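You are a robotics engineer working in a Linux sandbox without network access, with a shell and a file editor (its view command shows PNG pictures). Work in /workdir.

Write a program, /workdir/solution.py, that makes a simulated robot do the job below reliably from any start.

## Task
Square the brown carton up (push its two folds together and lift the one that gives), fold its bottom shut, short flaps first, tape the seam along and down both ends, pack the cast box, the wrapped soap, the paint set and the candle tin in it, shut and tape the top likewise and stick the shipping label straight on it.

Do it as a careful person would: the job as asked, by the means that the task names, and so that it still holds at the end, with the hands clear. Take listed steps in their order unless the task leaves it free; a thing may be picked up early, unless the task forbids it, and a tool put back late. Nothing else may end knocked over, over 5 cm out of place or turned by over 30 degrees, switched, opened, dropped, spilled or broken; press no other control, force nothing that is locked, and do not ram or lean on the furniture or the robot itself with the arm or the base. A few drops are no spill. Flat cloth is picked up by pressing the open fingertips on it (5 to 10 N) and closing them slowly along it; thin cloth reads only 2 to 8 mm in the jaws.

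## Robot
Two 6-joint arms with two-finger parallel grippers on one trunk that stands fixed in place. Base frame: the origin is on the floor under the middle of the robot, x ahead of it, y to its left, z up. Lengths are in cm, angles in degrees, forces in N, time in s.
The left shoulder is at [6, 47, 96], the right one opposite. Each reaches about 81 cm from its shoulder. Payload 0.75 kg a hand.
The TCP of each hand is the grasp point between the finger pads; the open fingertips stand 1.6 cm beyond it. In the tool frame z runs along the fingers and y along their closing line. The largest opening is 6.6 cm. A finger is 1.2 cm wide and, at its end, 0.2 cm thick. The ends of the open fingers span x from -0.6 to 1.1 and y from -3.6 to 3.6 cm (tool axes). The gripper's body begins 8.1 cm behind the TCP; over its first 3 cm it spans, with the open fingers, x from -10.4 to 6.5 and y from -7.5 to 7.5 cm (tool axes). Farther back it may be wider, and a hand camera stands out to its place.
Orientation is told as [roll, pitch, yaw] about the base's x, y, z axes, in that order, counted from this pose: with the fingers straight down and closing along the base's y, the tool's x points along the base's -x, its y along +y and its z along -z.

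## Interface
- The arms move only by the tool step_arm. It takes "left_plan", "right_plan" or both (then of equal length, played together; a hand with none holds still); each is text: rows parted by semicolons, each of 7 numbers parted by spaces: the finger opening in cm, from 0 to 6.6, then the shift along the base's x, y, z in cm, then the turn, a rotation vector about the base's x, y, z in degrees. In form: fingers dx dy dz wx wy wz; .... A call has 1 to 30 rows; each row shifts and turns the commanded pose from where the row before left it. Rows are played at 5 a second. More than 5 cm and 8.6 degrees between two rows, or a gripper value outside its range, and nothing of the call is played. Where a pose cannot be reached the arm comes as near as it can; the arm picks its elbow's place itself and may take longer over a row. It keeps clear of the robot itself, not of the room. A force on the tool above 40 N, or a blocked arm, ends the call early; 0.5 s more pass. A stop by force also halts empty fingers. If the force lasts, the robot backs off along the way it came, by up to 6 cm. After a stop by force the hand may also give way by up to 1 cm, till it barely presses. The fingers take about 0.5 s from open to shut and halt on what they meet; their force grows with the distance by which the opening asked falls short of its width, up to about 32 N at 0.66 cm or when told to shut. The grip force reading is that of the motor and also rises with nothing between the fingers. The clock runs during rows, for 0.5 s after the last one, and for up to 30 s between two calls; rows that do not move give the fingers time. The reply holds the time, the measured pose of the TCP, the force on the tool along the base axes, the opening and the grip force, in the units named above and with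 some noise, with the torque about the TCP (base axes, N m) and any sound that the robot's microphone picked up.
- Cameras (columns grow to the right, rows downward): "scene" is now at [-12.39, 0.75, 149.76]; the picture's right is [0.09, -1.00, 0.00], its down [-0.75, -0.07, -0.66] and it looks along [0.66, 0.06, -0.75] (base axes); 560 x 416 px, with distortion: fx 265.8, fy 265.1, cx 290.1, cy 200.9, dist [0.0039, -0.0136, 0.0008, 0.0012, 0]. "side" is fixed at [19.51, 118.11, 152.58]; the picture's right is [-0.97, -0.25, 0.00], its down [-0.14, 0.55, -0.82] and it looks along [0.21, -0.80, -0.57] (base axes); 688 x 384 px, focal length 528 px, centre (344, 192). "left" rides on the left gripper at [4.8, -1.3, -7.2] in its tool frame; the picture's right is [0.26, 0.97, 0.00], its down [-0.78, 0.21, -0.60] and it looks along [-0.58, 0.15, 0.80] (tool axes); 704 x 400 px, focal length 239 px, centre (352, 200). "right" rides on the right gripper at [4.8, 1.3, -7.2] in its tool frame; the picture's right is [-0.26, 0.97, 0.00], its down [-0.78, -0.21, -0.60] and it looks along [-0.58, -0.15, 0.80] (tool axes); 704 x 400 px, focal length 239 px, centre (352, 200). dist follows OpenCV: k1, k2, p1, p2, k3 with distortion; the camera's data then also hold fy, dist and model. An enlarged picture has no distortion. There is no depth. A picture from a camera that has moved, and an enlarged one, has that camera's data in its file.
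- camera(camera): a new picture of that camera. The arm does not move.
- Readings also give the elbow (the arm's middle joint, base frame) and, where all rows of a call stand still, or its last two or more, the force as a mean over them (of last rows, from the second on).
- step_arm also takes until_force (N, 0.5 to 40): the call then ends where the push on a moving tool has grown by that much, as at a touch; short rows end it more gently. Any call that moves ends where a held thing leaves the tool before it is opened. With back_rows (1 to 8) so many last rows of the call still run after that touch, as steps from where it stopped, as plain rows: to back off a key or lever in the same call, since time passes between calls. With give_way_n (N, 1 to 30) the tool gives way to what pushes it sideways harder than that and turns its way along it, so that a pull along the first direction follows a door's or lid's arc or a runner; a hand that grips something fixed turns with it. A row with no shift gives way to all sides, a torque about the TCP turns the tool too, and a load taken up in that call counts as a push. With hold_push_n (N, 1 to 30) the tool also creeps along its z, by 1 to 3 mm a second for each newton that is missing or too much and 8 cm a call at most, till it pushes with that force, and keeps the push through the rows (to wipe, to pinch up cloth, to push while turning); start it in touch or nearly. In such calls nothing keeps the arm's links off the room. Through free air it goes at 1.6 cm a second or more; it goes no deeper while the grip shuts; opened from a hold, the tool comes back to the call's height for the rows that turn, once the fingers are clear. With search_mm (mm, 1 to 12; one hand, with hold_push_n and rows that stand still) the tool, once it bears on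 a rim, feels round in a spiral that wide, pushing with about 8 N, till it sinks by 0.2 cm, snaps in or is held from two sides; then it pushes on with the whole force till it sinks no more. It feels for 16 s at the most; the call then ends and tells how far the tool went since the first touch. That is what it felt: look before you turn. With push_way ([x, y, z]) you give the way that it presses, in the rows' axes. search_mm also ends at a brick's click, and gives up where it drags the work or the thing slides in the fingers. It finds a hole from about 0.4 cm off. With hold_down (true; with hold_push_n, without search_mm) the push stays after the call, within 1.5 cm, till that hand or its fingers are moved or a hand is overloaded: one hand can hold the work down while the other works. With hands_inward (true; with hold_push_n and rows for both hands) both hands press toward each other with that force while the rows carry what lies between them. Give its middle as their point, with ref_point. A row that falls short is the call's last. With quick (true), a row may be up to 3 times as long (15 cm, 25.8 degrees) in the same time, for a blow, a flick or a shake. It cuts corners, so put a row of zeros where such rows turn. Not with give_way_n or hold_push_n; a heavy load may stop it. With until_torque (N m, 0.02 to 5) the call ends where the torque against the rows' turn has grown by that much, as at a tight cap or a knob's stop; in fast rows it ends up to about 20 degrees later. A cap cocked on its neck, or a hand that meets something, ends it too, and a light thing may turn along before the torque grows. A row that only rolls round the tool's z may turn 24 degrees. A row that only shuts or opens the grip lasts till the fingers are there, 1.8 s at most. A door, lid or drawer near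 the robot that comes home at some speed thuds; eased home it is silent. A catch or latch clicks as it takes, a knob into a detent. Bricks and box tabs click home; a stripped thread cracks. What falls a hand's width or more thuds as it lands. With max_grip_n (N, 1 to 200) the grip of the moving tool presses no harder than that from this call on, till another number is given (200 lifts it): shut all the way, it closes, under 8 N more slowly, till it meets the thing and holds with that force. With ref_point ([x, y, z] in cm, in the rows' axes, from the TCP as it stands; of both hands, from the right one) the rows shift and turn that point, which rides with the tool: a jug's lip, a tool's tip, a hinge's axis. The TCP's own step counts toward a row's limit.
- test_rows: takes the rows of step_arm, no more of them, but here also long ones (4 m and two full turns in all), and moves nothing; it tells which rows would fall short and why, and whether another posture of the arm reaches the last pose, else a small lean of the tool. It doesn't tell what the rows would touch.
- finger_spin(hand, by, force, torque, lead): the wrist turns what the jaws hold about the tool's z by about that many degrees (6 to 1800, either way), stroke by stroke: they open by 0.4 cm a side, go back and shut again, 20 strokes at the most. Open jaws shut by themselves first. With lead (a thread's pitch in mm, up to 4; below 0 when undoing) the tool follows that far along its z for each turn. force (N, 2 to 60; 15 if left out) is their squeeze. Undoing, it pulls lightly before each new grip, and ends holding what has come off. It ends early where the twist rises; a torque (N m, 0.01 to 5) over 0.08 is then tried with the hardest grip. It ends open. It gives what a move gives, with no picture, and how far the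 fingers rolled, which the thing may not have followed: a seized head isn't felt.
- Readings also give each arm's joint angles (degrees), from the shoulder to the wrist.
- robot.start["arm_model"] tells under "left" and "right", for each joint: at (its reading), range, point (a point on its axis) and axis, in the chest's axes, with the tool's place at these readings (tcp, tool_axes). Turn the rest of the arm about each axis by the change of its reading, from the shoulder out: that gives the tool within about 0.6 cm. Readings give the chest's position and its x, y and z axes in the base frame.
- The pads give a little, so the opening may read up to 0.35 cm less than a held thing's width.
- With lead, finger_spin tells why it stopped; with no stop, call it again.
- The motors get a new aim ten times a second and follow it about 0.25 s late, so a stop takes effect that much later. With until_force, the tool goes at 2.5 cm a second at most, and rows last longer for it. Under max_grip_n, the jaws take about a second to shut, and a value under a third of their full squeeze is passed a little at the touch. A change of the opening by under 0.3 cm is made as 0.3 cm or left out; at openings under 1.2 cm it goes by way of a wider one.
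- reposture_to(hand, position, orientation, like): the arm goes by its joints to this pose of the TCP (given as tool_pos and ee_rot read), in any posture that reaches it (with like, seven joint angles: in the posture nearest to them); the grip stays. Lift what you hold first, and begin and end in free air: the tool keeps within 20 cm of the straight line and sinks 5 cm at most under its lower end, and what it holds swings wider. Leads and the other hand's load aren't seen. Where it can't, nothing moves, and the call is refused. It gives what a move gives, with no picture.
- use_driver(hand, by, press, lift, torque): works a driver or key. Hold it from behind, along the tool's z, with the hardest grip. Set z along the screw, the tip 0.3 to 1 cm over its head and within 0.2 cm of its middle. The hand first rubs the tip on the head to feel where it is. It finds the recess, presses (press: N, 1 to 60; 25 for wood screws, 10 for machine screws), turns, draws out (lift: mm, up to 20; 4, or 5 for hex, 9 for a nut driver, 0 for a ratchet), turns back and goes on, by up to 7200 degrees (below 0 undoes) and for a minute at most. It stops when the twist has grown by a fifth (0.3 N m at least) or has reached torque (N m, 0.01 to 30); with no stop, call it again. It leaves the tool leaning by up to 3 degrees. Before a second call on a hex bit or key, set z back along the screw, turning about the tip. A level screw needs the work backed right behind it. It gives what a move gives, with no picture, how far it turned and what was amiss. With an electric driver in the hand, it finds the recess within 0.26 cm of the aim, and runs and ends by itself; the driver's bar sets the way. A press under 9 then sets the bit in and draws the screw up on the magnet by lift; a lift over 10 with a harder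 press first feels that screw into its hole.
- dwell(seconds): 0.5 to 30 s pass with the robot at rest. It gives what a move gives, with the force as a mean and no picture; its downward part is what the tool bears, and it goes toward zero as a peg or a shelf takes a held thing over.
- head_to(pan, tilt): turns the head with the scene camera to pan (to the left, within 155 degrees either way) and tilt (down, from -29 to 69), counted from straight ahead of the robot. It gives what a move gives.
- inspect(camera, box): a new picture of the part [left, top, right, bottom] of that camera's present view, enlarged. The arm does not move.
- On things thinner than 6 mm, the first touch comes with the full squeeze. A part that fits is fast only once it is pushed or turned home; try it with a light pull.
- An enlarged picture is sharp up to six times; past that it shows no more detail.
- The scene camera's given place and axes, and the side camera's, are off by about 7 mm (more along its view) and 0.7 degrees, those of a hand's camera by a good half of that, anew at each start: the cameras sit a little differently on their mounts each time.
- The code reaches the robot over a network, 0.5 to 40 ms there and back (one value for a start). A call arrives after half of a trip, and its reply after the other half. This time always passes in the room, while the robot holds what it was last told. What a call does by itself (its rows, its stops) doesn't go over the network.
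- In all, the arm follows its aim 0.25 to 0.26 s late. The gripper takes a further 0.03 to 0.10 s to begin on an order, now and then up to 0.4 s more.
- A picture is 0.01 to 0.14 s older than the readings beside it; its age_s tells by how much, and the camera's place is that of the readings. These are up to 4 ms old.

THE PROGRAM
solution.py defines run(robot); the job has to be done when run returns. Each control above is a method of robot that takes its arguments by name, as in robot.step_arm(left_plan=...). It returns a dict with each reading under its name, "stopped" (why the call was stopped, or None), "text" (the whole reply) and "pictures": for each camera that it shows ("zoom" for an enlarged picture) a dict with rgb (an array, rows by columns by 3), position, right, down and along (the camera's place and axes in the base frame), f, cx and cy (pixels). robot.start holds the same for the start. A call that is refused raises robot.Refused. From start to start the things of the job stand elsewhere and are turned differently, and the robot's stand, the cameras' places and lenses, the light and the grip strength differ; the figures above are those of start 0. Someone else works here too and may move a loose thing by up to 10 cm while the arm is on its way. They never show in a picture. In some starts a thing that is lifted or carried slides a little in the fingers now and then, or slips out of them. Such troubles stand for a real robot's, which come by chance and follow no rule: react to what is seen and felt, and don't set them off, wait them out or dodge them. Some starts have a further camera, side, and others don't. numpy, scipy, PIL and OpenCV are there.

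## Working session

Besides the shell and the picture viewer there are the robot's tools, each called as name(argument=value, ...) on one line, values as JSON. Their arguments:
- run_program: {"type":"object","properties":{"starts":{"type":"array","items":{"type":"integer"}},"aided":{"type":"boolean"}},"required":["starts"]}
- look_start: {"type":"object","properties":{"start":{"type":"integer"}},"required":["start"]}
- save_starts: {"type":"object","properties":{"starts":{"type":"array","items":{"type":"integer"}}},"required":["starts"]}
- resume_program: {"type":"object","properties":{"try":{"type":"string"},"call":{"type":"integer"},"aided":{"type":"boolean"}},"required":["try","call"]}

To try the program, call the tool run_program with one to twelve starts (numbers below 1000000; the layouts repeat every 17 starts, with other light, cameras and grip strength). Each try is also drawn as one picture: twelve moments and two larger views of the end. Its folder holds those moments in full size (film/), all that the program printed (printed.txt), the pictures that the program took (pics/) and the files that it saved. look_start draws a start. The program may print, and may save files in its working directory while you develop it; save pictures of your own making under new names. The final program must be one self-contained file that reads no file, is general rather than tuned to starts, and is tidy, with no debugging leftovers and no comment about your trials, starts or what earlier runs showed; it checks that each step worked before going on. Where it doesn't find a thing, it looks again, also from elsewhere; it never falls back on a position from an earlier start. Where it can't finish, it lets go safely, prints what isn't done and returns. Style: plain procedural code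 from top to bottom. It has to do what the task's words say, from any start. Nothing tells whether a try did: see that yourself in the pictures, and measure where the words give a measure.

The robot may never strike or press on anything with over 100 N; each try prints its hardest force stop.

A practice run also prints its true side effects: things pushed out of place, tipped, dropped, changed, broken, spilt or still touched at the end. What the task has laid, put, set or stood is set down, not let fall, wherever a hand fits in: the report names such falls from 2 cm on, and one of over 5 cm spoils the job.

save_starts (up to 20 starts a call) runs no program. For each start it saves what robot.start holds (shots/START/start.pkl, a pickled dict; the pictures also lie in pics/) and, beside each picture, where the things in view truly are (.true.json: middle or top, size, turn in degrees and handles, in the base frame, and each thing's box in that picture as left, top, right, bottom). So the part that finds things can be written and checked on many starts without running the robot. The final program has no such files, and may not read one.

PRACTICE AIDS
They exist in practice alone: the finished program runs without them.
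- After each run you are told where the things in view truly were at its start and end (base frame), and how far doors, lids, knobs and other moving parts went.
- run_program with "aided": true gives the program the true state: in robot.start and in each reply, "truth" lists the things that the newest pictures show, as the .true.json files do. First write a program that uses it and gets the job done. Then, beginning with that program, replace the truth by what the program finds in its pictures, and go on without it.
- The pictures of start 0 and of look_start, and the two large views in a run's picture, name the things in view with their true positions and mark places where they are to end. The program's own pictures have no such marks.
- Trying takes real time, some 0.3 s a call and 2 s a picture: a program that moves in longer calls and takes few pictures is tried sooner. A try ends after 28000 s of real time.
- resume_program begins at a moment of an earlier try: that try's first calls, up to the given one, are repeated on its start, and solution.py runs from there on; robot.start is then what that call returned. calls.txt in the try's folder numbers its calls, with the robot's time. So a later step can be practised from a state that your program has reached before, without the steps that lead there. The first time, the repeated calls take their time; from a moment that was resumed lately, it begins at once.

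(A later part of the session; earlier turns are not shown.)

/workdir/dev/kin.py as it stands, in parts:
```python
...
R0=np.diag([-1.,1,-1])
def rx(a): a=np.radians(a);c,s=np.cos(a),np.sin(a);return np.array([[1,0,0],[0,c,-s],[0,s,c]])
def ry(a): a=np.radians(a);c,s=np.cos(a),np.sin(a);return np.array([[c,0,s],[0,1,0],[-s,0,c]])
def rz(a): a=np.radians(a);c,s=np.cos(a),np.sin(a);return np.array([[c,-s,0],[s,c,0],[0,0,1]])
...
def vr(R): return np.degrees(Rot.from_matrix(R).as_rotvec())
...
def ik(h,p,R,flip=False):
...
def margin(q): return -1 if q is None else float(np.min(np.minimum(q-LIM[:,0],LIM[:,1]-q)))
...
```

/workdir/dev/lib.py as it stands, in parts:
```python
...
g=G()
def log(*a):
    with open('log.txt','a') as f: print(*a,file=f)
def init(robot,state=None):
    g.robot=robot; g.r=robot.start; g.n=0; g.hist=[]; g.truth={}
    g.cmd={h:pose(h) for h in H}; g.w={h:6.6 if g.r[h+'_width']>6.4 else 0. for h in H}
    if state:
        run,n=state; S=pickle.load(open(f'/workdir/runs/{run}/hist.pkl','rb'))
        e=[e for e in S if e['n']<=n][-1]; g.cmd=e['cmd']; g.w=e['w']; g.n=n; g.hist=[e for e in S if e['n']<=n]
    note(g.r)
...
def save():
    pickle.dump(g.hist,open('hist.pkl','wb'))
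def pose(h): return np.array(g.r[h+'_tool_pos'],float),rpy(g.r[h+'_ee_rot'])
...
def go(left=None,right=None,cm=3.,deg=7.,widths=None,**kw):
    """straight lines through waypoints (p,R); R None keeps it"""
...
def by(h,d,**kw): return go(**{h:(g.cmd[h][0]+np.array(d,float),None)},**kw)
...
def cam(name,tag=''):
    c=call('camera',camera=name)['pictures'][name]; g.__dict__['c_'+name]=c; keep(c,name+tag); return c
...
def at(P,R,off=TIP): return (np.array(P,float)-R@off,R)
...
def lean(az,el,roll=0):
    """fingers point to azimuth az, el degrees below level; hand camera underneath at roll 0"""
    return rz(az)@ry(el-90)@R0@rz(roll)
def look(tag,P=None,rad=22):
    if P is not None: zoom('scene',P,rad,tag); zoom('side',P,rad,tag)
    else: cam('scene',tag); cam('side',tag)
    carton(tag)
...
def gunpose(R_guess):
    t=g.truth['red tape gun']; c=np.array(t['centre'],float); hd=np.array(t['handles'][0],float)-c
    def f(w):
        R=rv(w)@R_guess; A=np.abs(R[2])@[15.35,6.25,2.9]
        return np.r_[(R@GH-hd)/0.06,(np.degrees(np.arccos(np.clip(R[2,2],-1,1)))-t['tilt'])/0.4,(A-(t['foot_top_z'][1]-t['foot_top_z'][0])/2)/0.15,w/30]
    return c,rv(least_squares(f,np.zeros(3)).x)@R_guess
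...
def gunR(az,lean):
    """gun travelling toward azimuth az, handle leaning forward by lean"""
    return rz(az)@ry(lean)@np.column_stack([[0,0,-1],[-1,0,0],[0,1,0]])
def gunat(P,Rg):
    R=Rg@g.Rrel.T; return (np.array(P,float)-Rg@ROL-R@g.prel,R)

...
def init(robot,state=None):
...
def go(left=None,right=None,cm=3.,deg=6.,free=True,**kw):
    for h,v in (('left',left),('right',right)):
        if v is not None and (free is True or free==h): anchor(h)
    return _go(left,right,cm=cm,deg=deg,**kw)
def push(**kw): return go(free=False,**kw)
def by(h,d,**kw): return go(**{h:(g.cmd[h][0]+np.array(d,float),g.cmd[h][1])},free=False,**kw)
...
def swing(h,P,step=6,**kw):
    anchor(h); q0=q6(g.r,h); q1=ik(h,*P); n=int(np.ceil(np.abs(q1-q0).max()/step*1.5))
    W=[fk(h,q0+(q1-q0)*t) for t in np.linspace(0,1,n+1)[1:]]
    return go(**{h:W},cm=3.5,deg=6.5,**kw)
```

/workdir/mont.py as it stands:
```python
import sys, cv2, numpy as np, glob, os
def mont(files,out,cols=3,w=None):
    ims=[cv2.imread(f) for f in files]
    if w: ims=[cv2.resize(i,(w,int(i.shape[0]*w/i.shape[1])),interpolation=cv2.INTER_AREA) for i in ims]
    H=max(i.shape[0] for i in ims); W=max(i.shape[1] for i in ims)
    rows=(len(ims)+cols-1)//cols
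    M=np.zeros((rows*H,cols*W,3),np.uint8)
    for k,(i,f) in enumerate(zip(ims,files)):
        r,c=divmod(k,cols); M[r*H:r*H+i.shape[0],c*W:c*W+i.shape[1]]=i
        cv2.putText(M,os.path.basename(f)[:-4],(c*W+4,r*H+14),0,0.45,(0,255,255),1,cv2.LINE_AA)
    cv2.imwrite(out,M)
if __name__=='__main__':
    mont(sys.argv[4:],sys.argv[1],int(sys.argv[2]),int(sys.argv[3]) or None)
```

```bash
cd /workdir; for r in 034 035 037 038; do echo "#### $r"; cat runs/${r}_*/solution.py; done; cat runs/035_*/log.txt
```

```text
#### 034
import sys; sys.path.insert(0,'/workdir/dev')
from lib import *
def run(robot):
    init(robot,('025_start11',139))
    try: main()
    finally: save()
def main():
    go(right=([40,-40,95],R0)); cam('scene'); thing('red tape gun')
    t=g.truth['red tape gun']; O=np.array(t['centre']); O[2]=74; Rg=rz(t['yaw']); R=Rg@rz(186)@R0
    P=O+Rg@[-5.0,-1.72,0]+[0.7,0,0]; log(ik('right',P+[0,0,12],R))
    go(right=[(P+[0,0,16],rz(t['yaw']-90)@R0),(P+[0,0,14],R)]); cam('right','Z'); go(right=(P+[0,0,2.0],R),cm=1); st('dn',['right'],1)
    zoom('side',P+[3,0,8],16,'a')
    grip('right',0,2,max_grip_n=200); by('right',[0,0,24],cm=1.5); g.Rrel=R.T@Rg@ry(40); gun('held'); log(vr(R.T@Rg@g.Rrel.T))
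    zoom('side',P+[3,0,22],20,'b'); zoom('scene',P+[3,0,22],20,'b'); cam('right','Z')
#### 035
import sys; sys.path.insert(0,'/workdir/dev')
from lib import *
def run(robot):
    init(robot,('034_start11',152))
    try: main()
    finally: save()
def main():
    c=np.array([37.7,-8.7,0]); A=158; Rc=rz(A); W=lambda u,v,z:c+Rc@[u,-v,z]   # v to the left
    g.Rrel=(rz(180)@R0).T@ry(45); g.prel=-g.Rrel@np.array([-5.3,-1.72,-1.4])
    G=lambda u,z,l,v=0: gunat(W(u,v,z),gunR(A,l))
    def rep(tag,pic=True):
        if pic: cam('scene')
        p,R=pose('right'); cc,Rg=gunpose(R@g.Rrel); kin=p+R@g.prel+R@g.Rrel@ROL
        log(g.n,tag,'true',(Rc.T@(cc+Rg@ROL-c)).round(1),'kin',(Rc.T@(kin-c)).round(1),'lean %.0f'%np.degrees(np.arcsin(-Rg[:,0]@Rc[:,0])),'F',(Rc.T@force('right')).round(0),'T',(Rc.T@g.r['right_torque']).round(2),'w',g.r['right_width'])
    go(right=([38,-42,104],pose('right')[1])); swing('right',([38,-42,106],lean(20,80))); swing('right',G(-16,93,0)); rep('up')
    go(right=G(-14.5,85.5,0),cm=1.5); rep('pre'); zoom('side',W(-12,0,97),20,'a')
    for u in (-12,-10.5,-9.5):
        push(right=G(u,85.5,0),cm=0.5); rep('in')
    for z in (86.5,87.5,88.5,89.5,90.5):
        push(right=G(-9.5,z,0),cm=0.5); rep('rise')
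    push(right=[G(-9.8,91.2,0),G(-10.5,91.8,0),G(-10.8,91.8,0),G(-10,91.2,0),G(-8,91,0)],cm=0.4); rep('corner'); zoom('side',W(-10,0,90),9,'b')
    push(right=G(-4,91,5),cm=0.6); rep('top')
    by('left',[0,0,4],cm=1); go(left=at(W(4,14,98),lean(A+110,42)),widths=dict(left=6.6))
    push(right=[G(9,91,30)],cm=0.8,deg=3); rep('roll'); carton()
    go(left=at(W(-3,5.3,94),lean(A+90,45)),cm=1.5); push(left=at(W(-3,5.3,90),lean(A+90,45)),cm=0.7); st('hold',['left']); carton()
    push(right=[G(11.3,91,40),G(11.5,90.8,52)],cm=0.4,deg=3); rep('corner')
    for z in (90,89,88,87,86):
        push(right=[G(10.5,z,60)],cm=0.4,deg=3); rep('dn')
    look('d',W(11,0,89),10)
    for l,u in ((50,12),(40,12.5),(30,13.5),(20,14.5),(20,17),(20,20)):
        push(right=[G(u,86,l)],cm=0.5,deg=3); rep('cut')
    look('c',W(5,0,89),16)
#### 037
import sys; sys.path.insert(0,'/workdir/dev')
from lib import *
def run(robot):
    init(robot,('034_start11',152))
    try: main()
    finally: save()
def main():
    c=np.array([37.7,-8.7,0]); A=158; Rc=rz(A); W=lambda u,v,z:c+Rc@[u,-v,z]   # v to the left
    B=9; g.Rrel=(rz(180)@R0).T@ry(47); g.prel=-g.Rrel@np.array([-5.3,-1.72,-1.4])
    G=lambda u,z,l,v=0: gunat(W(u,v,z),gunR(A,l)@ry(B))
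    def rep(tag,pic=True):
        if pic: cam('scene')
        p,R=pose('right'); cc,Rg=gunpose(R@g.Rrel); kin=p+R@g.prel+R@g.Rrel@ROL
        log(g.n,tag,'true',(Rc.T@(cc+Rg@ROL-c)).round(1),'kin',(Rc.T@(kin-c)).round(1),'lean %.0f'%np.degrees(np.arcsin(-Rg[:,0]@Rc[:,0])),'F',(Rc.T@force('right')).round(0),'T',(Rc.T@g.r['right_torque']).round(2),'w',g.r['right_width'])
    go(right=([38,-42,104],pose('right')[1])); swing('right',([38,-42,106],lean(20,80))); swing('right',G(-16,93,0)); rep('up')
    go(right=G(-14.5,85,-10),cm=1.5); rep('pre')
    push(right=G(-7.5,85,-10),cm=0.6); rep('in')
    for z in (86,87,90.5):
        push(right=G(-7.5,z,-10),cm=0.5); rep('rise')
    push(right=[G(-9,91.2,-10),G(-10,91.8,-8),G(-9.5,91.4,-5),G(-8,91.2,0),G(-4,91.2,5)],cm=0.5); rep('top')
    by('left',[0,0,4],cm=1); go(left=at(W(4,14,98),lean(A+110,42)),widths=dict(left=6.6))
    push(right=[G(8.5,91.2,32)],cm=0.8,deg=3); rep('roll')
    go(left=at(W(-3,5.3,94),lean(A+90,45)),cm=1.5); push(left=at(W(-3,5.3,90),lean(A+90,45)),cm=0.7)
    push(right=[G(10,93.5,40),G(14,93,55),G(14,88.5,62)],cm=0.7,deg=3); rep('corner')
    push(right=[G(10,88.5,64)],cm=0.4,deg=3); rep('in')
    for z in (87.5,86):
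        push(right=[G(10,z,64)],cm=0.4,deg=3); rep('dn')
    push(right=[G(14,86,62),G(15,91,50)],cm=0.7,deg=3); rep('cut')
    push(right=[G(15,96,40)],cm=0.7,deg=3); rep('cut')
    go(right=[G(12,99,20),G(-3,99,0,-14)]); look('c',W(5,0,89),14)
#### 038
import sys; sys.path.insert(0,'/workdir/dev')
from lib import *
def run(robot):
    init(robot,('034_start11',152))
    try: main()
    finally: save()
def main():
    c=np.array([37.7,-8.7,0]); A=158; Rc=rz(A); W=lambda u,v,z:c+Rc@[u,-v,z]   # v to the left
    B=3; g.Rrel=(rz(180)@R0).T@ry(47); g.prel=-g.Rrel@np.array([-5.3,-1.72,-1.4])
    G=lambda u,z,l,v=0: gunat(W(u,v,z),gunR(A,l)@ry(B))
    def rep(tag,pic=True):
        if pic: cam('scene'); cam('right')
        p,R=pose('right'); cc,Rg=gunpose(R@g.Rrel); kin=p+R@g.prel+R@g.Rrel@ROL
        log(g.n,tag,'true',(Rc.T@(cc+Rg@ROL-c)).round(1),'kin',(Rc.T@(kin-c)).round(1),'lean %.0f'%np.degrees(np.arcsin(-Rg[:,0]@Rc[:,0])),'F',(Rc.T@force('right')).round(0),'T',(Rc.T@g.r['right_torque']).round(2),'w',g.r['right_width'])
    go(right=([38,-42,104],pose('right')[1])); swing('right',([38,-42,106],lean(20,80))); swing('right',G(-16,93,0)); rep('up')
    go(right=G(-14.5,87.5,-20),cm=1.5); rep('pre')
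    push(right=G(-9,87.5,-20),cm=0.6); rep('in')
    push(right=[G(-13.5,87.5,-20),G(-13,93,-15),G(-9.5,93,-12)],cm=0.7); rep('air'); zoom('side',W(-10,0,90),8,'a')
    push(right=G(-9.5,91,-12),cm=0.5); rep('p1'); zoom('side',W(-10,0,90),8,'b')
    push(right=[G(-9.5,93.5,-12),G(-5.5,93.5,-12),G(-5.5,91,-12)],cm=0.6); rep('p2')
    push(right=G(-5.5,95,-12),cm=0.6); rep('up'); zoom('side',W(-8,0,90),8,'c')
    push(right=G(-5.5,101,-5),cm=1); rep('snap')
    by('left',[0,0,4],cm=1); go(left=at(W(4,14,98),lean(A+110,42)),widths=dict(left=6.6)); carton()
    go(right=G(0,94,0),cm=1); push(right=G(0,91,0),cm=0.5); rep('new')
    push(right=G(5,91,0),cm=0.6); rep('roll'); push(right=G(5,101,0),cm=1); rep('snap'); look('d',W(0,0,90),14)
157 up true [-15.4  -1.1  92.3] kin [-15.8  -0.   91.8] lean -2 F [ 7. 10. -8.] T [ 0.11 -0.17  0.07] w 2.17
159 pre true [-14.   -1.1  85.1] kin [-14.2   0.1  84.5] lean -2 F [-8. -9. -3.] T [ 0.08 -0.13  0.05] w 2.17
163 in true [-12.7  -0.7  85.3] kin [-12.8   0.3  84.8] lean -0 F [-11.  -8.  -3.] T [-0.09  0.35  0.06] w 2.17
165 in true [-12.7  -0.4  85.2] kin [-11.9   0.5  84.9] lean 4 F [-12.  -8.  -3.] T [-0.05  0.61  0.14] w 2.2
167 in true [-12.8  -0.4  85.2] kin [-11.3   0.6  85. ] lean 7 F [-12.  -7.  -2.] T [-0.07  0.71  0.1 ] w 2.27
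169 rise true [-12.7  -0.5  86.2] kin [-11.2   0.3  86. ] lean 6 F [-4.  1. -9.] T [-0.16  0.73 -0.06] w 2.24
   ! 170  ['heard: rip']
171 rise true [-12.9  -0.6  87.2] kin [-11.2   0.2  87. ] lean 7 F [-3.  1. -9.] T [-0.19  0.76 -0.1 ] w 2.24
173 rise true [-12.7  -0.6  88.1] kin [-11.3   0.2  87.9] lean 6 F [-4.  0. -9.] T [-0.23  0.77 -0.11] w 2.24
175 rise true [-12.8  -0.7  89.2] kin [-11.3   0.2  89. ] lean 7 F [-4.  0. -9.] T [-0.2   0.76 -0.1 ] w 2.24
   ! 176  ['heard: rip']
177 rise true [-12.9  -0.7  90.2] kin [-11.3   0.2  90.1] lean 7 F [-3.  1. -9.] T [-0.22  0.72 -0.1 ] w 2.27
   ! 178  ['heard: rip']
179 corner true [-11.7  -0.8  92.1] kin [-10.1  -0.1  91.9] lean 8 F [-12.  -8.   6.] T [-0.15  0.77  0.17] w 2.24
   ! 181  ['heard: rip']
182 top true [-4.6  1.2 92.4] kin [-4.3 -0.5 92. ] lean 7 F [-5. -7.  4.] T [ 0.11 -0.16  0.03] w 2.2
   ! 185  ['heard: rip, rip, rip, rip']
186 roll true [ 8.5  0.8 92.5] kin [ 8.4 -0.5 92.7] lean 33 F [-2.  6. -3.] T [-0.09  0.14  0.1 ] w 2.2
186          fbf=91 kbf=91 lbf=106 rbf=108 ktf=-0 kw=90 lw=90 rw=90 | body ([35.1, -15.4, 86.4], -22.0, 90)
188 hold     l tip [42.1 -5.3 90.9] err [-0.4 -0.3  0.9] F [ 7. -6. 16.] w 6.61
188          fbf=91 kbf=91 lbf=106 rbf=108 ktf=0 kw=90 lw=90 rw=90 | body ([35.1, -15.4, 86.4], -22.0, 90)
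   ! 189  ['heard: rip']
190 corner true [12.4  1.5 90.4] kin [11.7 -0.1 91.6] lean 50 F [-5.  6. -5.] T [-0.02 -0.43  0.11] w 2.17
192 dn true [12.5  2.5 88.5] kin [11.2 -0.1 90.6] lean 54 F [ 2.  0. -2.] T [-0.07 -0.86  0.12] w 2.2
194 dn true [12.5  2.8 87.7] kin [11.1 -0.1 89.8] lean 54 F [ 4. -2. -1.] T [-0.05 -0.69 -0.06] w 2.2
196 dn true [12.6  3.3 86.7] kin [11.   0.1 88.9] lean 53 F [ 4. -1. -1.] T [-0.04 -0.62 -0.22] w 2.2
198 dn true [12.5  3.3 85.9] kin [11.  0. 88.] lean 54 F [ 3. -1. -1.] T [-0.05 -0.6  -0.24] w 2.2
200 dn true [12.5  3.6 84.8] kin [10.9  0.1 87. ] lean 53 F [ 4. -2. -1.] T [-0.09 -0.56 -0.21] w 2.2
202 d        fbf=91 kbf=91 lbf=106 rbf=107 ktf=1 rtf=0 kw=90 lw=90 rw=90 | body ([35.2, -15.3, 86.4], -22.0, 90)
204 cut true [13.6  3.1 84.9] kin [11.7 -0.  86.7] lean 45 F [ 0. -1. -8.] T [-0.16 -0.15 -0.1 ] w 2.2
206 cut true [14.6  3.1 85.2] kin [12.1  0.  86.7] lean 35 F [ 4. -8. -4.] T [-0.11 -0.11 -0.07] w 2.2
208 cut true [15.4  3.1 85.4] kin [13.   0.4 86.3] lean 25 F [ 2. -3. -6.] T [-0.03 -0.1  -0.12] w 2.2
210 cut true [16.4  2.3 85.8] kin [14.1  0.3 86.3] lean 16 F [ 1. -5. -4.] T [ 0.   -0.06 -0.1 ] w 2.2
212 cut true [19.1  2.  86.3] kin [16.9 -0.  86.8] lean 16 F [-3.  6. -6.] T [-0.13 -0.25  0.07] w 2.2
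   ! 213  ['heard: snap']
214 cut true [22.2  2.  86.3] kin [19.9  0.  86.8] lean 16 F [-4.  7. -5.] T [-0.15 -0.27  0.08] w 2.2
216 c        fbf=91 kbf=91 lbf=106 rbf=107 rtf=0 kw=90 lw=90 rw=90 | body ([35.2, -15.3, 86.4], -22.0, 90)
```

View /workdir/start0/pics/000_scene.png

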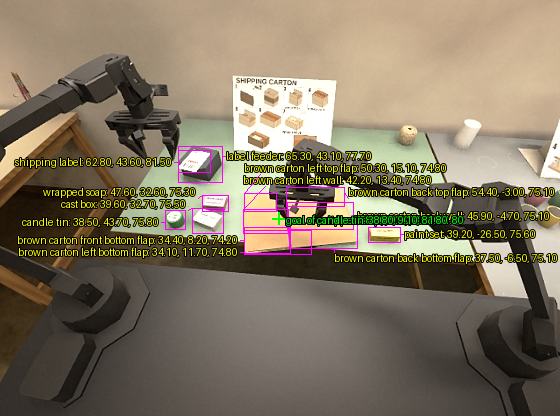

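View /workdir/start0/pics/000_side.png

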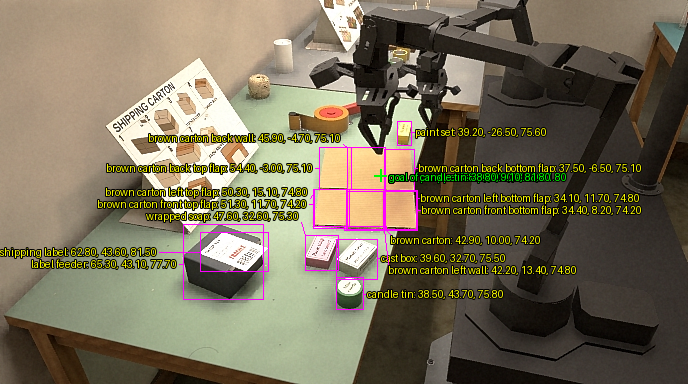

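```bash
cd /workdir; ls runs/034_*/my runs/035_*/my runs/038_*/my; python3 mont.py v/a.png 2 800 runs/034_*/my/*sideZa.png runs/034_*/my/*sideZb.png runs/035_*/my/*sideZa.png runs/035_*/my/*sideZd.png; python3 dev/layouts.py 2>/dev/null | head -40
```

```text
runs/034_start11/my:
141_scene.pkl
141_scene.png
143_rightZ.pkl
143_rightZ.png
145_side.pkl
145_side.png
146_sideZa.pkl
146_sideZa.png
149_sceneheld.pkl
149_sceneheld.png
150_sideZb.pkl
150_sideZb.png
151_sceneZb.pkl
151_sceneZb.png
152_rightZ.pkl
152_rightZ.png

runs/035_start11/my:
157_scene.pkl
157_scene.png
159_scene.pkl
159_scene.png
160_side.pkl
160_side.png
161_sideZa.pkl
161_sideZa.png
163_scene.pkl
163_scene.png
165_scene.pkl
165_scene.png
167_scene.pkl
167_scene.png
169_scene.pkl
169_scene.png
171_scene.pkl
171_scene.png
173_scene.pkl
173_scene.png
175_scene.pkl
175_scene.png
177_scene.pkl
177_scene.png
179_scene.pkl
179_scene.png
180_sideZb.pkl
180_sideZb.png
182_scene.pkl
182_scene.png
186_scene.pkl
186_scene.png
190_scene.pkl
190_scene.png
192_scene.pkl
192_scene.png
194_scene.pkl
194_scene.png
196_scene.pkl
196_scene.png
198_scene.pkl
198_scene.png
200_scene.pkl
200_scene.png
201_sceneZd.pkl
201_sceneZd.png
202_sideZd.pkl
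202_sideZd.png
204_scene.pkl
204_scene.png
206_scene.pkl
206_scene.png
208_scene.pkl
208_scene.png
210_scene.pkl
210_scene.png
212_scene.pkl
212_scene.png
214_scene.pkl
214_scene.png
215_sceneZc.pkl
215_sceneZc.png
216_sideZc.pkl
216_sideZc.png

runs/038_start11/my:
157_scene.pkl
157_scene.png
158_right.pkl
158_right.png
160_scene.pkl
160_scene.png
161_right.pkl
161_right.png
163_scene.pkl
163_scene.png
164_right.pkl
164_right.png
166_scene.pkl
166_scene.png
167_right.pkl
167_right.png
168_side.pkl
168_side.png
169_sideZa.pkl
169_sideZa.png
171_scene.pkl
171_scene.png
172_right.pkl
172_right.png
173_sideZb.pkl
173_sideZb.png
175_scene.pkl
175_scene.png
176_right.pkl
176_right.png
178_scene.pkl
178_scene.png
179_right.pkl
179_right.png
180_sideZc.pkl
180_sideZc.png
182_scene.pkl
182_scene.png
183_right.pkl
183_right.png
188_scene.pkl
188_scene.png
189_right.pkl
189_right.png
191_scene.pkl
191_scene.png
192_right.pkl
192_right.png
194_scene.pkl
194_scene.png
195_right.pkl
195_right.png
196_sceneZd.pkl
196_sceneZd.png
197_sideZd.pkl
197_sideZd.png
```

View /workdir/v/a.png

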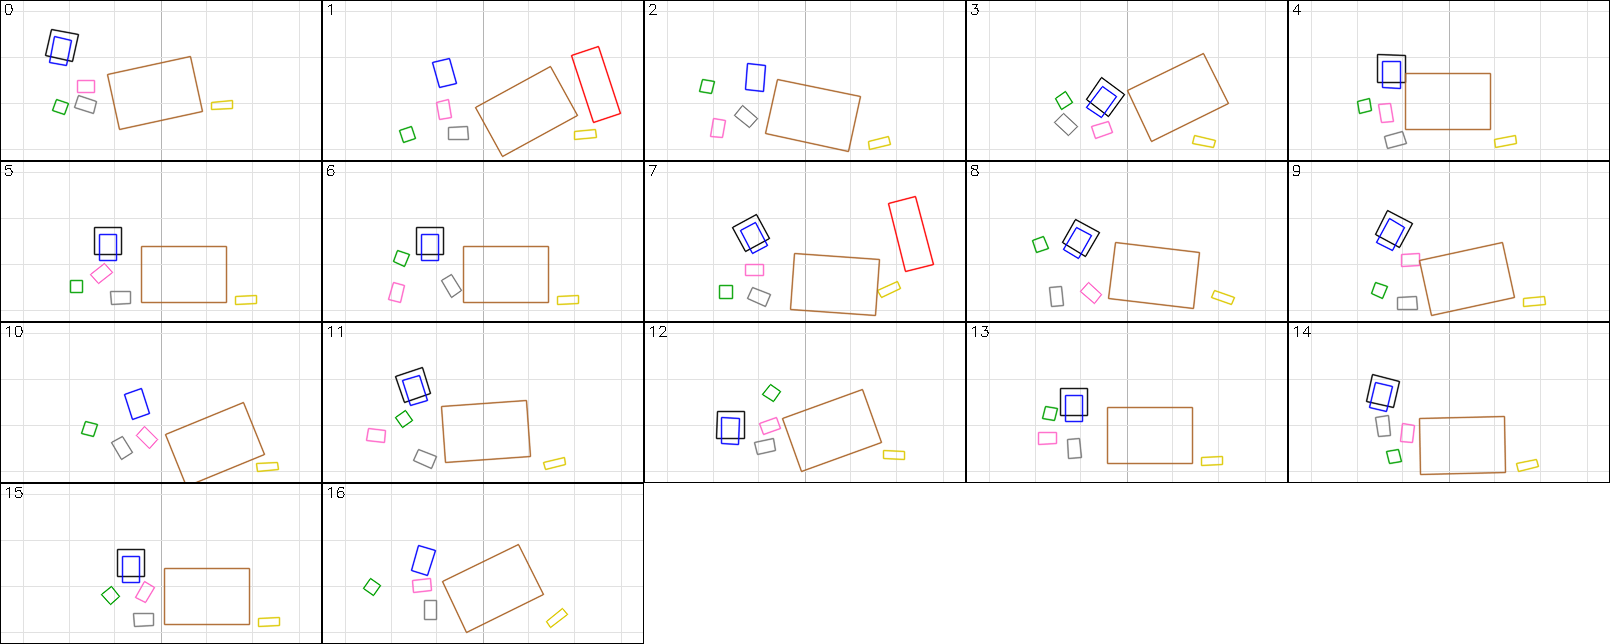

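```bash
cd /workdir; cp v/a.png v/layouts.png; python3 mont.py v/a.png 2 800 runs/034_*/my/*sideZa.png runs/034_*/my/*sideZb.png runs/035_*/my/*sideZa.png runs/035_*/my/*sideZd.png runs/034_*/my/143_rightZ.png runs/034_*/my/152_rightZ.png
```

```text
(no output)
```

View /workdir/v/a.png

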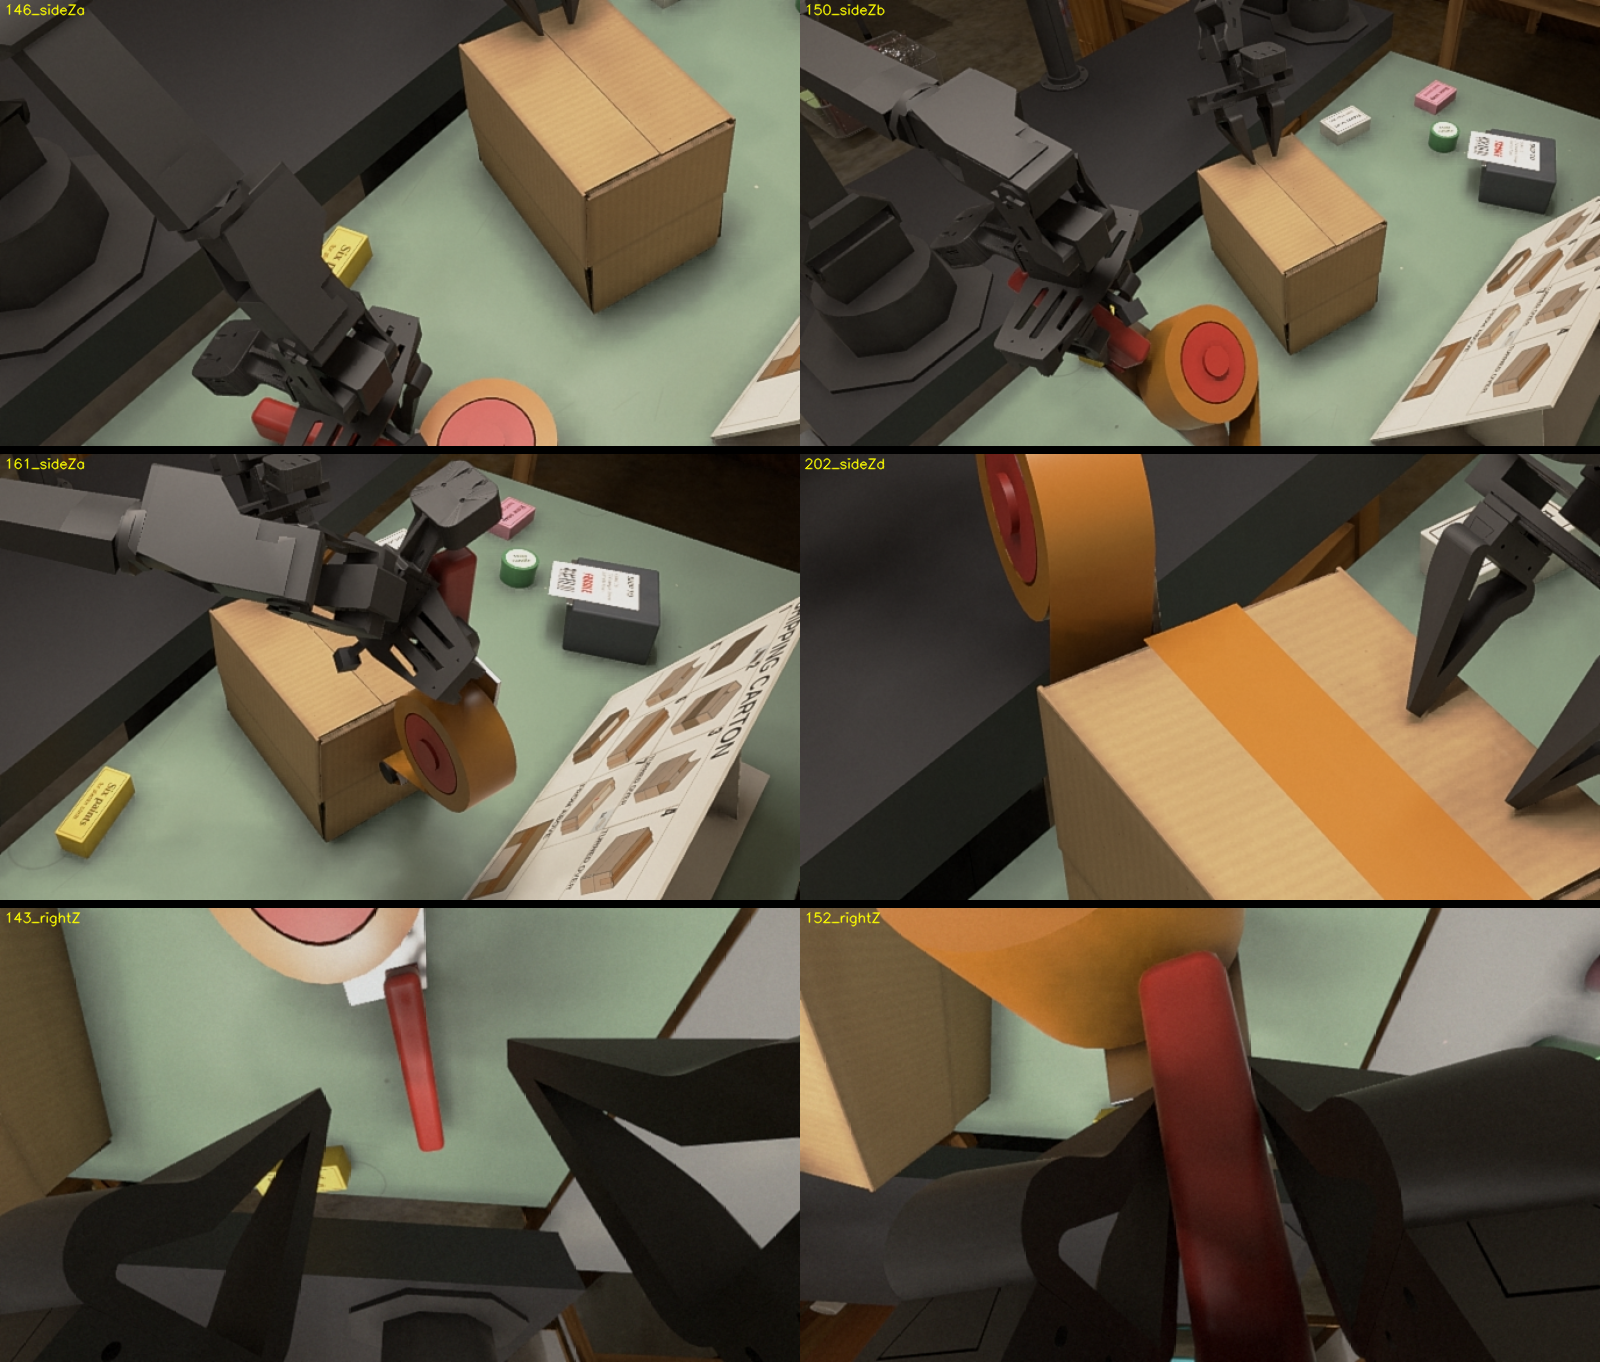

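```bash
cd /workdir; cat > solution.py <<'E'
import sys; sys.path.insert(0,'/workdir/dev')
from lib import *
def run(robot):
    init(robot,('034_start11',152))
    try: main()
    finally: save()
def main():
    c=np.array([37.7,-8.7,0]); A=158; Rc=rz(A); W=lambda u,v,z:c+Rc@[u,-v,z]   # v to the left
    g.Rrel=(rz(180)@R0).T@ry(48); g.prel=-g.Rrel@np.array([-5.3,-1.72,-1.4])
    def G(u,z,l,t=0,d=0,v=0):
        P=gunat(W(u,v,z),rz(A+d)@rx(t)@gunR(0,l)); q=ik('right',*P)
        if q is None or margin(q)<2 or q[2]<25: log('REACH',u,z,l,q)
        return P
    def rep(tag,pic=True):
        if pic: cam('scene')
        p,R=pose('right'); cc,Rg=gunpose(R@g.Rrel); kin=p+R@g.prel+R@g.Rrel@ROL
        log(g.n,tag,'true',(Rc.T@(cc+Rg@ROL-c)).round(1),'kin',(Rc.T@(kin-c)).round(1),'lean %.0f'%np.degrees(np.arcsin(-Rg[:,0]@Rc[:,0])),'axis',np.degrees(np.arcsin((Rc.T@Rg[:,2])[[0,2]])).round(0),'dR',vr((R@g.Rrel).T@Rg).round(0),'T',(Rc.T@g.r['right_torque']).round(2),'w',g.r['right_width'])
    go(right=([38,-42,104],pose('right')[1])); swing('right',([38,-42,106],lean(20,80))); swing('right',G(-16,93,0)); rep('up')
    go(right=G(-14.5,86.5,-10),cm=1.5); rep('pre')
    push(right=G(-8.5,86.5,-10),cm=0.6); rep('in')
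    push(right=G(-8.5,90,-10),cm=0.5); rep('rise')
    push(right=[G(-10,91.5,-10,-3),G(-11,92.6,-8,-8),G(-10,92.5,0,-12)],cm=0.5); rep('cor')
    push(right=[G(-8,91.6,5,-12)],cm=0.5); rep('top')
    push(right=[G(-4,91.6,10,-12)],cm=0.5); rep('top')
    by('left',[0,0,4],cm=1); go(left=at(W(4,14,98),lean(A+110,42)),widths=dict(left=6.6))
    push(right=[G(8.5,91.6,32,-12)],cm=0.8,deg=3); rep('roll')
    go(left=at(W(-3,5.3,94),lean(A+90,45)),cm=1.5); push(left=at(W(-3,5.3,90),lean(A+90,45)),cm=0.7)
    push(right=[G(11,92,45,-10,5),G(12.5,92,55,-6,10)],cm=0.5,deg=3); rep('corner')
    push(right=[G(13,90,62,-2,15)],cm=0.5,deg=3); rep('corner')
    push(right=[G(10.5,90,65,0,15)],cm=0.4,deg=3); rep('in')
    for z in (88.5,87):
        push(right=[G(10.5,z,65,0,15)],cm=0.4,deg=3); rep('dn')
    push(right=[G(14,87,62,0,15),G(15,91,50,0,10)],cm=0.7,deg=3); rep('cut')
    push(right=[G(15,96,40)],cm=0.7,deg=3); rep('cut')
    go(right=[G(12,99,20),G(-3,99,0,0,0,-14)]); look('c',W(5,0,89),14)
E
```

```text
(no output)
```

resume_program(try="034_start11", call=152, aided=true)

```text
start 11: the program ran to its end; ended at 289 s after 41 calls; force stops 0; side effects: order carton back bottom is still touched; order gun is still touched; picture: runs/039_start11/film.png
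truly, at the start (base frame, cm): brown carton middle [36.7, 6.3, 74.2], turned -86.0 degrees; cast box middle [25.5, 25.1, 75.5], turned -113.0 degrees; brown carton inside top [32.5, 6.0, 81.8], turned -86.0 degrees; wrapped soap middle [35.7, 46.4, 75.3], turned -97.0 degrees; paint set middle [23.5, -31.2, 75.6], turned -77.0 degrees; candle tin middle [42.9, 34.3, 75.8], turned 36.0 degrees; shipping label middle [55.2, 29.6, 81.5], turned -72.0 degrees; brown carton back bottom flap middle [29.2, -9.3, 75.1], turned to 0.0 degrees (shut 90.0, open 0.0); brown carton front bottom flap middle [28.1, 5.6, 74.2], turned to 0.0 degrees (shut 90.0, open 0.0); brown carton left bottom flap middle [28.2, 9.2, 74.8], turned to 0.0 degrees (shut 90.0, open 0.0); brown carton back wall middle [37.8, -8.6, 75.1], turned to 178.0 degrees (shut 90.0, open 0.0); brown carton left wall middle [36.4, 9.8, 74.8], turned to 2.0 degrees (shut 90.0, open 0.0); brown carton right bottom flap middle [29.9, -12.8, 74.4], turned to -0.0 degrees (shut 90.0, open 0.0); brown carton right wall middle [38.1, -12.2, 74.4], turned to 2.0 degrees (shut 90.0, open 0.0); label feeder middle [57.6, 30.4, 77.7], turned -72.0 degrees; brown carton left top flap middle [44.6, 10.5, 74.8], turned to 0.0 degrees (shut 90.0, open 0.0)
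truly, at the end (base frame, cm): brown carton middle [35.6, -16.1, 86.4], turned -19.0 degrees; cast box middle [25.5, 27.2, 75.5], turned -107.0 degrees; brown carton inside top [38.1, -8.8, 90.6], turned -19.0 degrees; wrapped soap middle [35.7, 46.4, 75.3], turned -97.0 degrees; paint set middle [23.5, -31.2, 75.6], turned -77.0 degrees; candle tin middle [42.9, 34.3, 75.8], turned 36.0 degrees; shipping label middle [55.2, 29.6, 81.5], turned -72.0 degrees; brown carton back bottom flap middle [39.4, -5.1, 91.1], turned to 91.2 degrees (shut 90.0, open 0.0); brown carton back wall middle [40.7, -1.5, 86.4], turned to 90.2 degrees (shut 90.0, open 0.0); brown carton right bottom flap middle [45.2, -11.3, 89.8], turned to 105.2 degrees (shut 90.0, open 0.0); red tape gun middle [39.8, -24.9, 113.6], turned 160.0 degrees; brown carton front bottom flap middle [36.9, -12.4, 91.1], turned to 91.2 degrees (shut 90.0, open 0.0); brown carton right wall middle [48.7, -12.5, 86.4], turned to 89.8 degrees (shut 90.0, open 0.0); brown carton left bottom flap middle [31.1, -6.3, 89.8], turned to 105.2 degrees (shut 90.0, open 0.0); brown carton left wall middle [27.6, -5.1, 86.4], turned to 89.8 degrees (shut 90.0, open 0.0); brown carton right top flap middle [48.7, -12.5, 78.1], turned to 0.0 degrees (shut 90.0, open 0.0)
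truly, parts that move: brown carton back bottom flap turns from 90 (shut) to 0 (open) degrees: 0 at the start, 0 to 91.4 on the way, 91.2 at the end; brown carton front bottom flap turns from 90 (shut) to 0 (open) degrees: 0 at the start, 0 to 91.3 on the way, 91.2 at the end; brown carton left bottom flap turns from 90 (shut) to 0 (open) degrees: 0 at the start, 0 to 107 on the way, 105.2 at the end; brown carton back wall turns from 90 (shut) to 0 (open) degrees: 178 at the start, 90.2 to 178 on the way, 90.2 at the end; brown carton left wall turns from 90 (shut) to 0 (open) degrees: 2 at the start, 2 to 89.8 on the way, 89.8 at the end; brown carton right bottom flap turns from 90 (shut) to 0 (open) degrees: -0 at the start, -0 to 107.6 on the way, 105.2 at the end; brown carton right wall turns from 90 (shut) to 0 (open) degrees: 2 at the start, 2 to 89.8 on the way, 89.8 at the end; brown carton left top flap turns from 90 (shut) to 0 (open) degrees: 0 at the start, 0 to 0 on the way, -0 at the end
```

```bash
cd /workdir; ./show 2 600 Z
```

```text
runs/039_start11
157 up true [-15.3  -0.3  92.3] kin [-15.8   0.   91.7] lean -3 axis [2. 0.] dR [ 2.  1. -2.] T [ 0.12 -0.13  0.07] w 2.17
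159 pre true [-14.3   0.5  87.2] kin [-14.7   0.1  86.5] lean -11 axis [-3. -1.] dR [-3.  0. -2.] T [ 0.07 -0.08  0.07] w 2.17
161 in true [-12.8   0.8  85.6] kin [-10.8   0.6  85.6] lean -2 axis [-1. -0.] dR [-0.  0.  5.] T [-0.21  1.16 -0.02] w 2.31
   ! 162  ['heard: rip, rip']
163 rise true [-12.7  -0.1  89.4] kin [-10.9   0.4  89.4] lean -1 axis [ 4. -1.] dR [4. 1. 5.] T [-0.21  1.   -0.04] w 2.31
165 cor true [-10.9   0.1  92.8] kin [-10.3  -0.2  92.5] lean 1 axis [ -0. -12.] dR [-0. -0.  1.] T [ 0.05 -0.12  0.1 ] w 2.2
   ! 166  ['heard: rip']
167 top true [-8.5 -0.2 92.8] kin [-8.1 -0.5 92.5] lean 6 axis [  0. -13.] dR [ 1. -0.  1.] T [-0.04 -0.16  0.09] w 2.17
   ! 168  ['heard: rip, rip']
169 top true [-4.4  0.2 92.6] kin [-4.2 -0.3 92.5] lean 11 axis [ -1. -12.] dR [-1. -1.  0.] T [ 0.01 -0.1   0.09] w 2.17
   ! 172  ['heard: rip, rip, rip, rip']
173 roll true [ 8.3  0.5 92.7] kin [ 7.9 -0.6 93.5] lean 34 axis [ -3. -10.] dR [-2. -2. -1.] T [-0.17  0.17  0.18] w 2.17
   ! 176  ['heard: rip']
177 corner true [13.1  1.1 91.5] kin [12.7 -0.2 92.8] lean 52 axis [-10.  -4.] dR [-0. -3. -2.] T [ 0.08 -0.42  0.07] w 2.17
179 corner true [13.2  1.4 89.5] kin [13.  -0.1 91. ] lean 57 axis [-15.   1.] dR [-1. -2. -3.] T [ 0.13 -0.5   0.14] w 2.17
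181 in true [12.1  2.5 88.1] kin [11.2 -0.3 90.7] lean 56 axis [-10.   0.] dR [ 3. -7. -7.] T [-0.01 -0.69 -0.05] w 2.2
183 dn true [12.2  2.7 86.5] kin [11.  -0.1 89.4] lean 56 axis [-8. -1.] dR [ 5. -7. -8.] T [ 0.03 -0.68 -0.15] w 2.24
185 dn true [11.9  2.7 85.2] kin [11.  -0.1 87.9] lean 57 axis [-8. -1.] dR [ 5. -7. -7.] T [ 0.07 -0.76 -0.14] w 2.24
187 cut true [17.   2.1 89.3] kin [15.  -0.3 91.5] lean 44 axis [-3.  1.] dR [ 6. -6. -8.] T [-0.06 -0.24  0.03] w 2.24
189 cut true [17.8  1.6 95.2] kin [15.  -0.5 96.9] lean 34 axis [6. 2.] dR [ 4. -6. -8.] T [-0.18 -0.29  0.09] w 2.24
   ! 190  ['heard: snap']
193 c        fbf=91 kbf=91 lbf=105 rbf=105 ktf=0 rtf=0 kw=90 lw=90 rw=90 | body ([35.6, -16.1, 86.4], -19.0, 90)
193 288.7 s inspect
11:43
```

View /workdir/v/a.png

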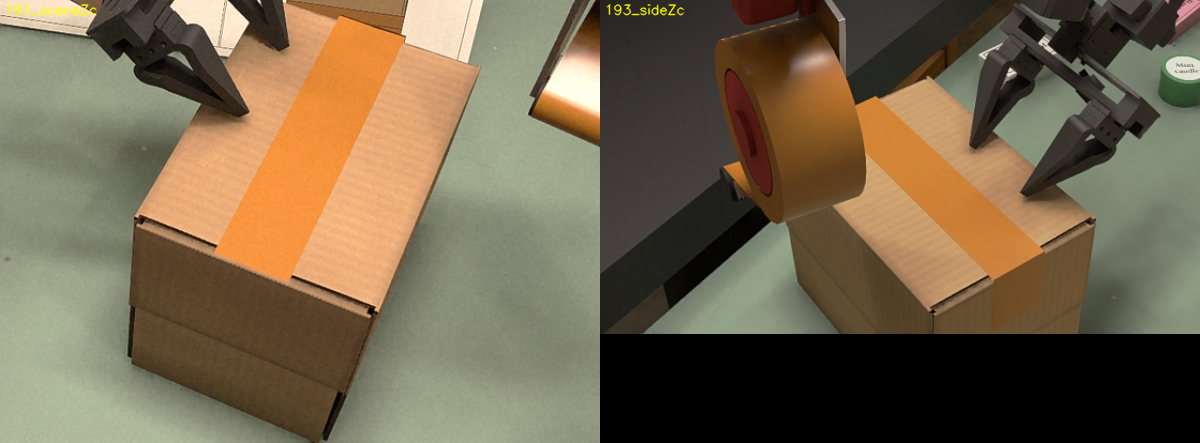

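```bash
cd /workdir; cat > dev/tp.py <<'E'
from lib import *
def setup(c,A,piv=48,gx=-5.3):
    g.c=np.array(c,float); g.A=A; g.Rc=rz(A); g.Rrel=(rz(180)@R0).T@ry(piv); g.prel=-g.Rrel@np.array([gx,-1.72,-1.4])
def W(u,v,z): return g.c+g.Rc@[u,-v,z]
def G(u,z,l,t=0,d=0,v=0):
    P=gunat(W(u,v,z),rz(g.A+d)@rx(t)@gunR(0,l)); q=ik('right',*P)
    if q is None or margin(q)<2 or q[2]<25: log('REACH',u,z,l,q)
    return P
def rep(tag,pic=True):
    Rc,c=g.Rc,g.c
    if pic: cam('scene')
    p,R=pose('right'); cc,Rg=gunpose(R@g.Rrel); kin=p+R@g.prel+R@g.Rrel@ROL
    log(g.n,tag,'true',(Rc.T@(cc+Rg@ROL-c)).round(1),'kin',(Rc.T@(kin-c)).round(1),'lean %.0f'%np.degrees(np.arcsin(-Rg[:,0]@Rc[:,0])),'axis',np.degrees(np.arcsin((Rc.T@Rg[:,2])[[0,2]])).round(0),'dR',vr((R@g.Rrel).T@Rg).round(0),'T',(Rc.T@g.r['right_torque']).round(2),'w',g.r['right_width'])
E
cat > solution.py <<'E'
import sys; sys.path.insert(0,'/workdir/dev')
from tp import *
def run(robot):
    init(robot,('039_start11',177))
    try: main()
    finally: save()
def main():
    setup([37.7,-8.7,0],158)
    push(right=[G(13,91.5,62,-2,10,2)],cm=0.5,deg=3); rep('corner')
    push(right=[G(10.5,91.5,65,0,10,2.5)],cm=0.4,deg=3); rep('in')
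    for z in (90.5,89.5,88.5,87.5):
        push(right=[G(10.5,z,65,0,10,2.7)],cm=0.4,deg=3); rep('dn')
    push(right=[G(14,88,62,0,10,2),G(15,91,50,0,10)],cm=0.7,deg=3); rep('cut')
    push(right=[G(15,96,40)],cm=0.7,deg=3); rep('cut')
    go(right=[G(12,99,20),G(-3,99,0,0,0,-14)]); look('c',W(5,0,89),14)
E
```

```text
(no output)
```

resume_program(try="039_start11", call=177, aided=true)

```text
start 11: the program ran to its end; ended at 290 s after 20 calls; force stops 0; side effects: order carton back bottom is still touched; order gun is still touched; picture: runs/040_start11/film.png
truly, at the start (base frame, cm): brown carton middle [36.7, 6.3, 74.2], turned -86.0 degrees; cast box middle [25.5, 25.1, 75.5], turned -113.0 degrees; brown carton inside top [32.5, 6.0, 81.8], turned -86.0 degrees; wrapped soap middle [35.7, 46.4, 75.3], turned -97.0 degrees; paint set middle [23.5, -31.2, 75.6], turned -77.0 degrees; candle tin middle [42.9, 34.3, 75.8], turned 36.0 degrees; shipping label middle [55.2, 29.6, 81.5], turned -72.0 degrees; brown carton back bottom flap middle [29.2, -9.3, 75.1], turned to 0.0 degrees (shut 90.0, open 0.0); brown carton front bottom flap middle [28.1, 5.6, 74.2], turned to 0.0 degrees (shut 90.0, open 0.0); brown carton left bottom flap middle [28.2, 9.2, 74.8], turned to 0.0 degrees (shut 90.0, open 0.0); brown carton back wall middle [37.8, -8.6, 75.1], turned to 178.0 degrees (shut 90.0, open 0.0); brown carton left wall middle [36.4, 9.8, 74.8], turned to 2.0 degrees (shut 90.0, open 0.0); brown carton right bottom flap middle [29.9, -12.8, 74.4], turned to -0.0 degrees (shut 90.0, open 0.0); brown carton right wall middle [38.1, -12.2, 74.4], turned to 2.0 degrees (shut 90.0, open 0.0); label feeder middle [57.6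, 30.4, 77.7], turned -72.0 degrees; brown carton left top flap middle [44.6, 10.5, 74.8], turned to 0.0 degrees (shut 90.0, open 0.0)
truly, at the end (base frame, cm): brown carton middle [35.1, -15.4, 86.4], turned -22.0 degrees; cast box middle [25.5, 27.2, 75.5], turned -107.0 degrees; brown carton inside top [38.0, -8.3, 90.6], turned -22.0 degrees; wrapped soap middle [35.7, 46.4, 75.3], turned -97.0 degrees; paint set middle [23.5, -31.2, 75.6], turned -77.0 degrees; candle tin middle [42.9, 34.3, 75.8], turned 36.0 degrees; shipping label middle [55.2, 29.6, 81.5], turned -72.0 degrees; brown carton back bottom flap middle [39.4, -4.7, 91.1], turned to 91.2 degrees (shut 90.0, open 0.0); brown carton back wall middle [40.8, -1.1, 86.4], turned to 90.2 degrees (shut 90.0, open 0.0); brown carton right bottom flap middle [45.0, -11.0, 89.8], turned to 105.2 degrees (shut 90.0, open 0.0); red tape gun middle [39.8, -25.1, 113.5], turned 160.0 degrees; brown carton front bottom flap middle [36.5, -11.9, 91.1], turned to 91.2 degrees (shut 90.0, open 0.0); brown carton right wall middle [48.4, -12.4, 86.4], turned to 89.8 degrees (shut 90.0, open 0.0); brown carton left bottom flap middle [31.0, -5.5, 89.8], turned to 105.1 degrees (shut 90.0, open 0.0); brown carton left wall middle [27.6, -4.2, 86.4], turned to 89.8 degrees (shut 90.0, open 0.0); brown carton right top flap middle [48.4, -12.4, 78.1], turned to 0.0 degrees (shut 90.0, open 0.0)
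truly, parts that move: brown carton back bottom flap turns from 90 (shut) to 0 (open) degrees: 0 at the start, 0 to 91.4 on the way, 91.2 at the end; brown carton front bottom flap turns from 90 (shut) to 0 (open) degrees: 0 at the start, 0 to 91.3 on the way, 91.2 at the end; brown carton left bottom flap turns from 90 (shut) to 0 (open) degrees: 0 at the start, 0 to 107 on the way, 105.1 at the end; brown carton back wall turns from 90 (shut) to 0 (open) degrees: 178 at the start, 90.2 to 178 on the way, 90.2 at the end; brown carton left wall turns from 90 (shut) to 0 (open) degrees: 2 at the start, 2 to 89.8 on the way, 89.8 at the end; brown carton right bottom flap turns from 90 (shut) to 0 (open) degrees: -0 at the start, -0 to 107.6 on the way, 105.2 at the end; brown carton right wall turns from 90 (shut) to 0 (open) degrees: 2 at the start, 2 to 89.8 on the way, 89.8 at the end; brown carton left top flap turns from 90 (shut) to 0 (open) degrees: 0 at the start, 0 to 0 on the way, -0 at the end
```

```bash
cd /workdir; ./show 2 600 Z
```

```text
runs/040_start11
179 corner true [13.3 -0.8 90.7] kin [13.3 -2.2 92.1] lean 59 axis [-10.   1.] dR [-1. -3. -2.] T [ 0.02 -0.47  0.12] w 2.17
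181 in true [12.4  0.3 89.3] kin [11.3 -2.6 91.8] lean 57 axis [-3.  0.] dR [ 4. -8. -7.] T [-0.06 -0.71 -0.22] w 2.24
183 dn true [12.5  0.4 88.3] kin [11.1 -2.8 91.2] lean 57 axis [-2.  0.] dR [ 5. -9. -8.] T [-0.04 -0.63 -0.24] w 2.24
185 dn true [12.3  0.4 87.4] kin [11.1 -2.8 90.1] lean 58 axis [-2.  0.] dR [ 5. -9. -7.] T [-0.02 -0.68 -0.25] w 2.24
187 dn true [12.3  0.6 86.3] kin [11.1 -2.8 89.1] lean 57 axis [-1.  0.] dR [ 5. -9. -8.] T [-0.01 -0.69 -0.27] w 2.24
189 dn true [12.2  0.8 85.3] kin [11.  -2.8 88.1] lean 58 axis [-1.  0.] dR [  5. -10.  -8.] T [-0.06 -0.69 -0.28] w 2.24
191 cut true [17.1  2.9 89.2] kin [15.  -0.3 91.5] lean 44 axis [-1.  2.] dR [ 6. -9. -8.] T [-0.09 -0.21 -0.11] w 2.24
193 cut true [18.   2.2 95.2] kin [15.  -0.5 96.8] lean 33 axis [9. 3.] dR [ 6. -9. -8.] T [-0.23 -0.23  0.1 ] w 2.24
   ! 194  ['heard: snap']
197 c        fbf=91 kbf=91 lbf=105 rbf=105 ktf=0 rtf=0 kw=90 lw=90 rw=90 | body ([35.1, -15.4, 86.4], -22.0, 90)
197 290.5 s inspect
11:48
```

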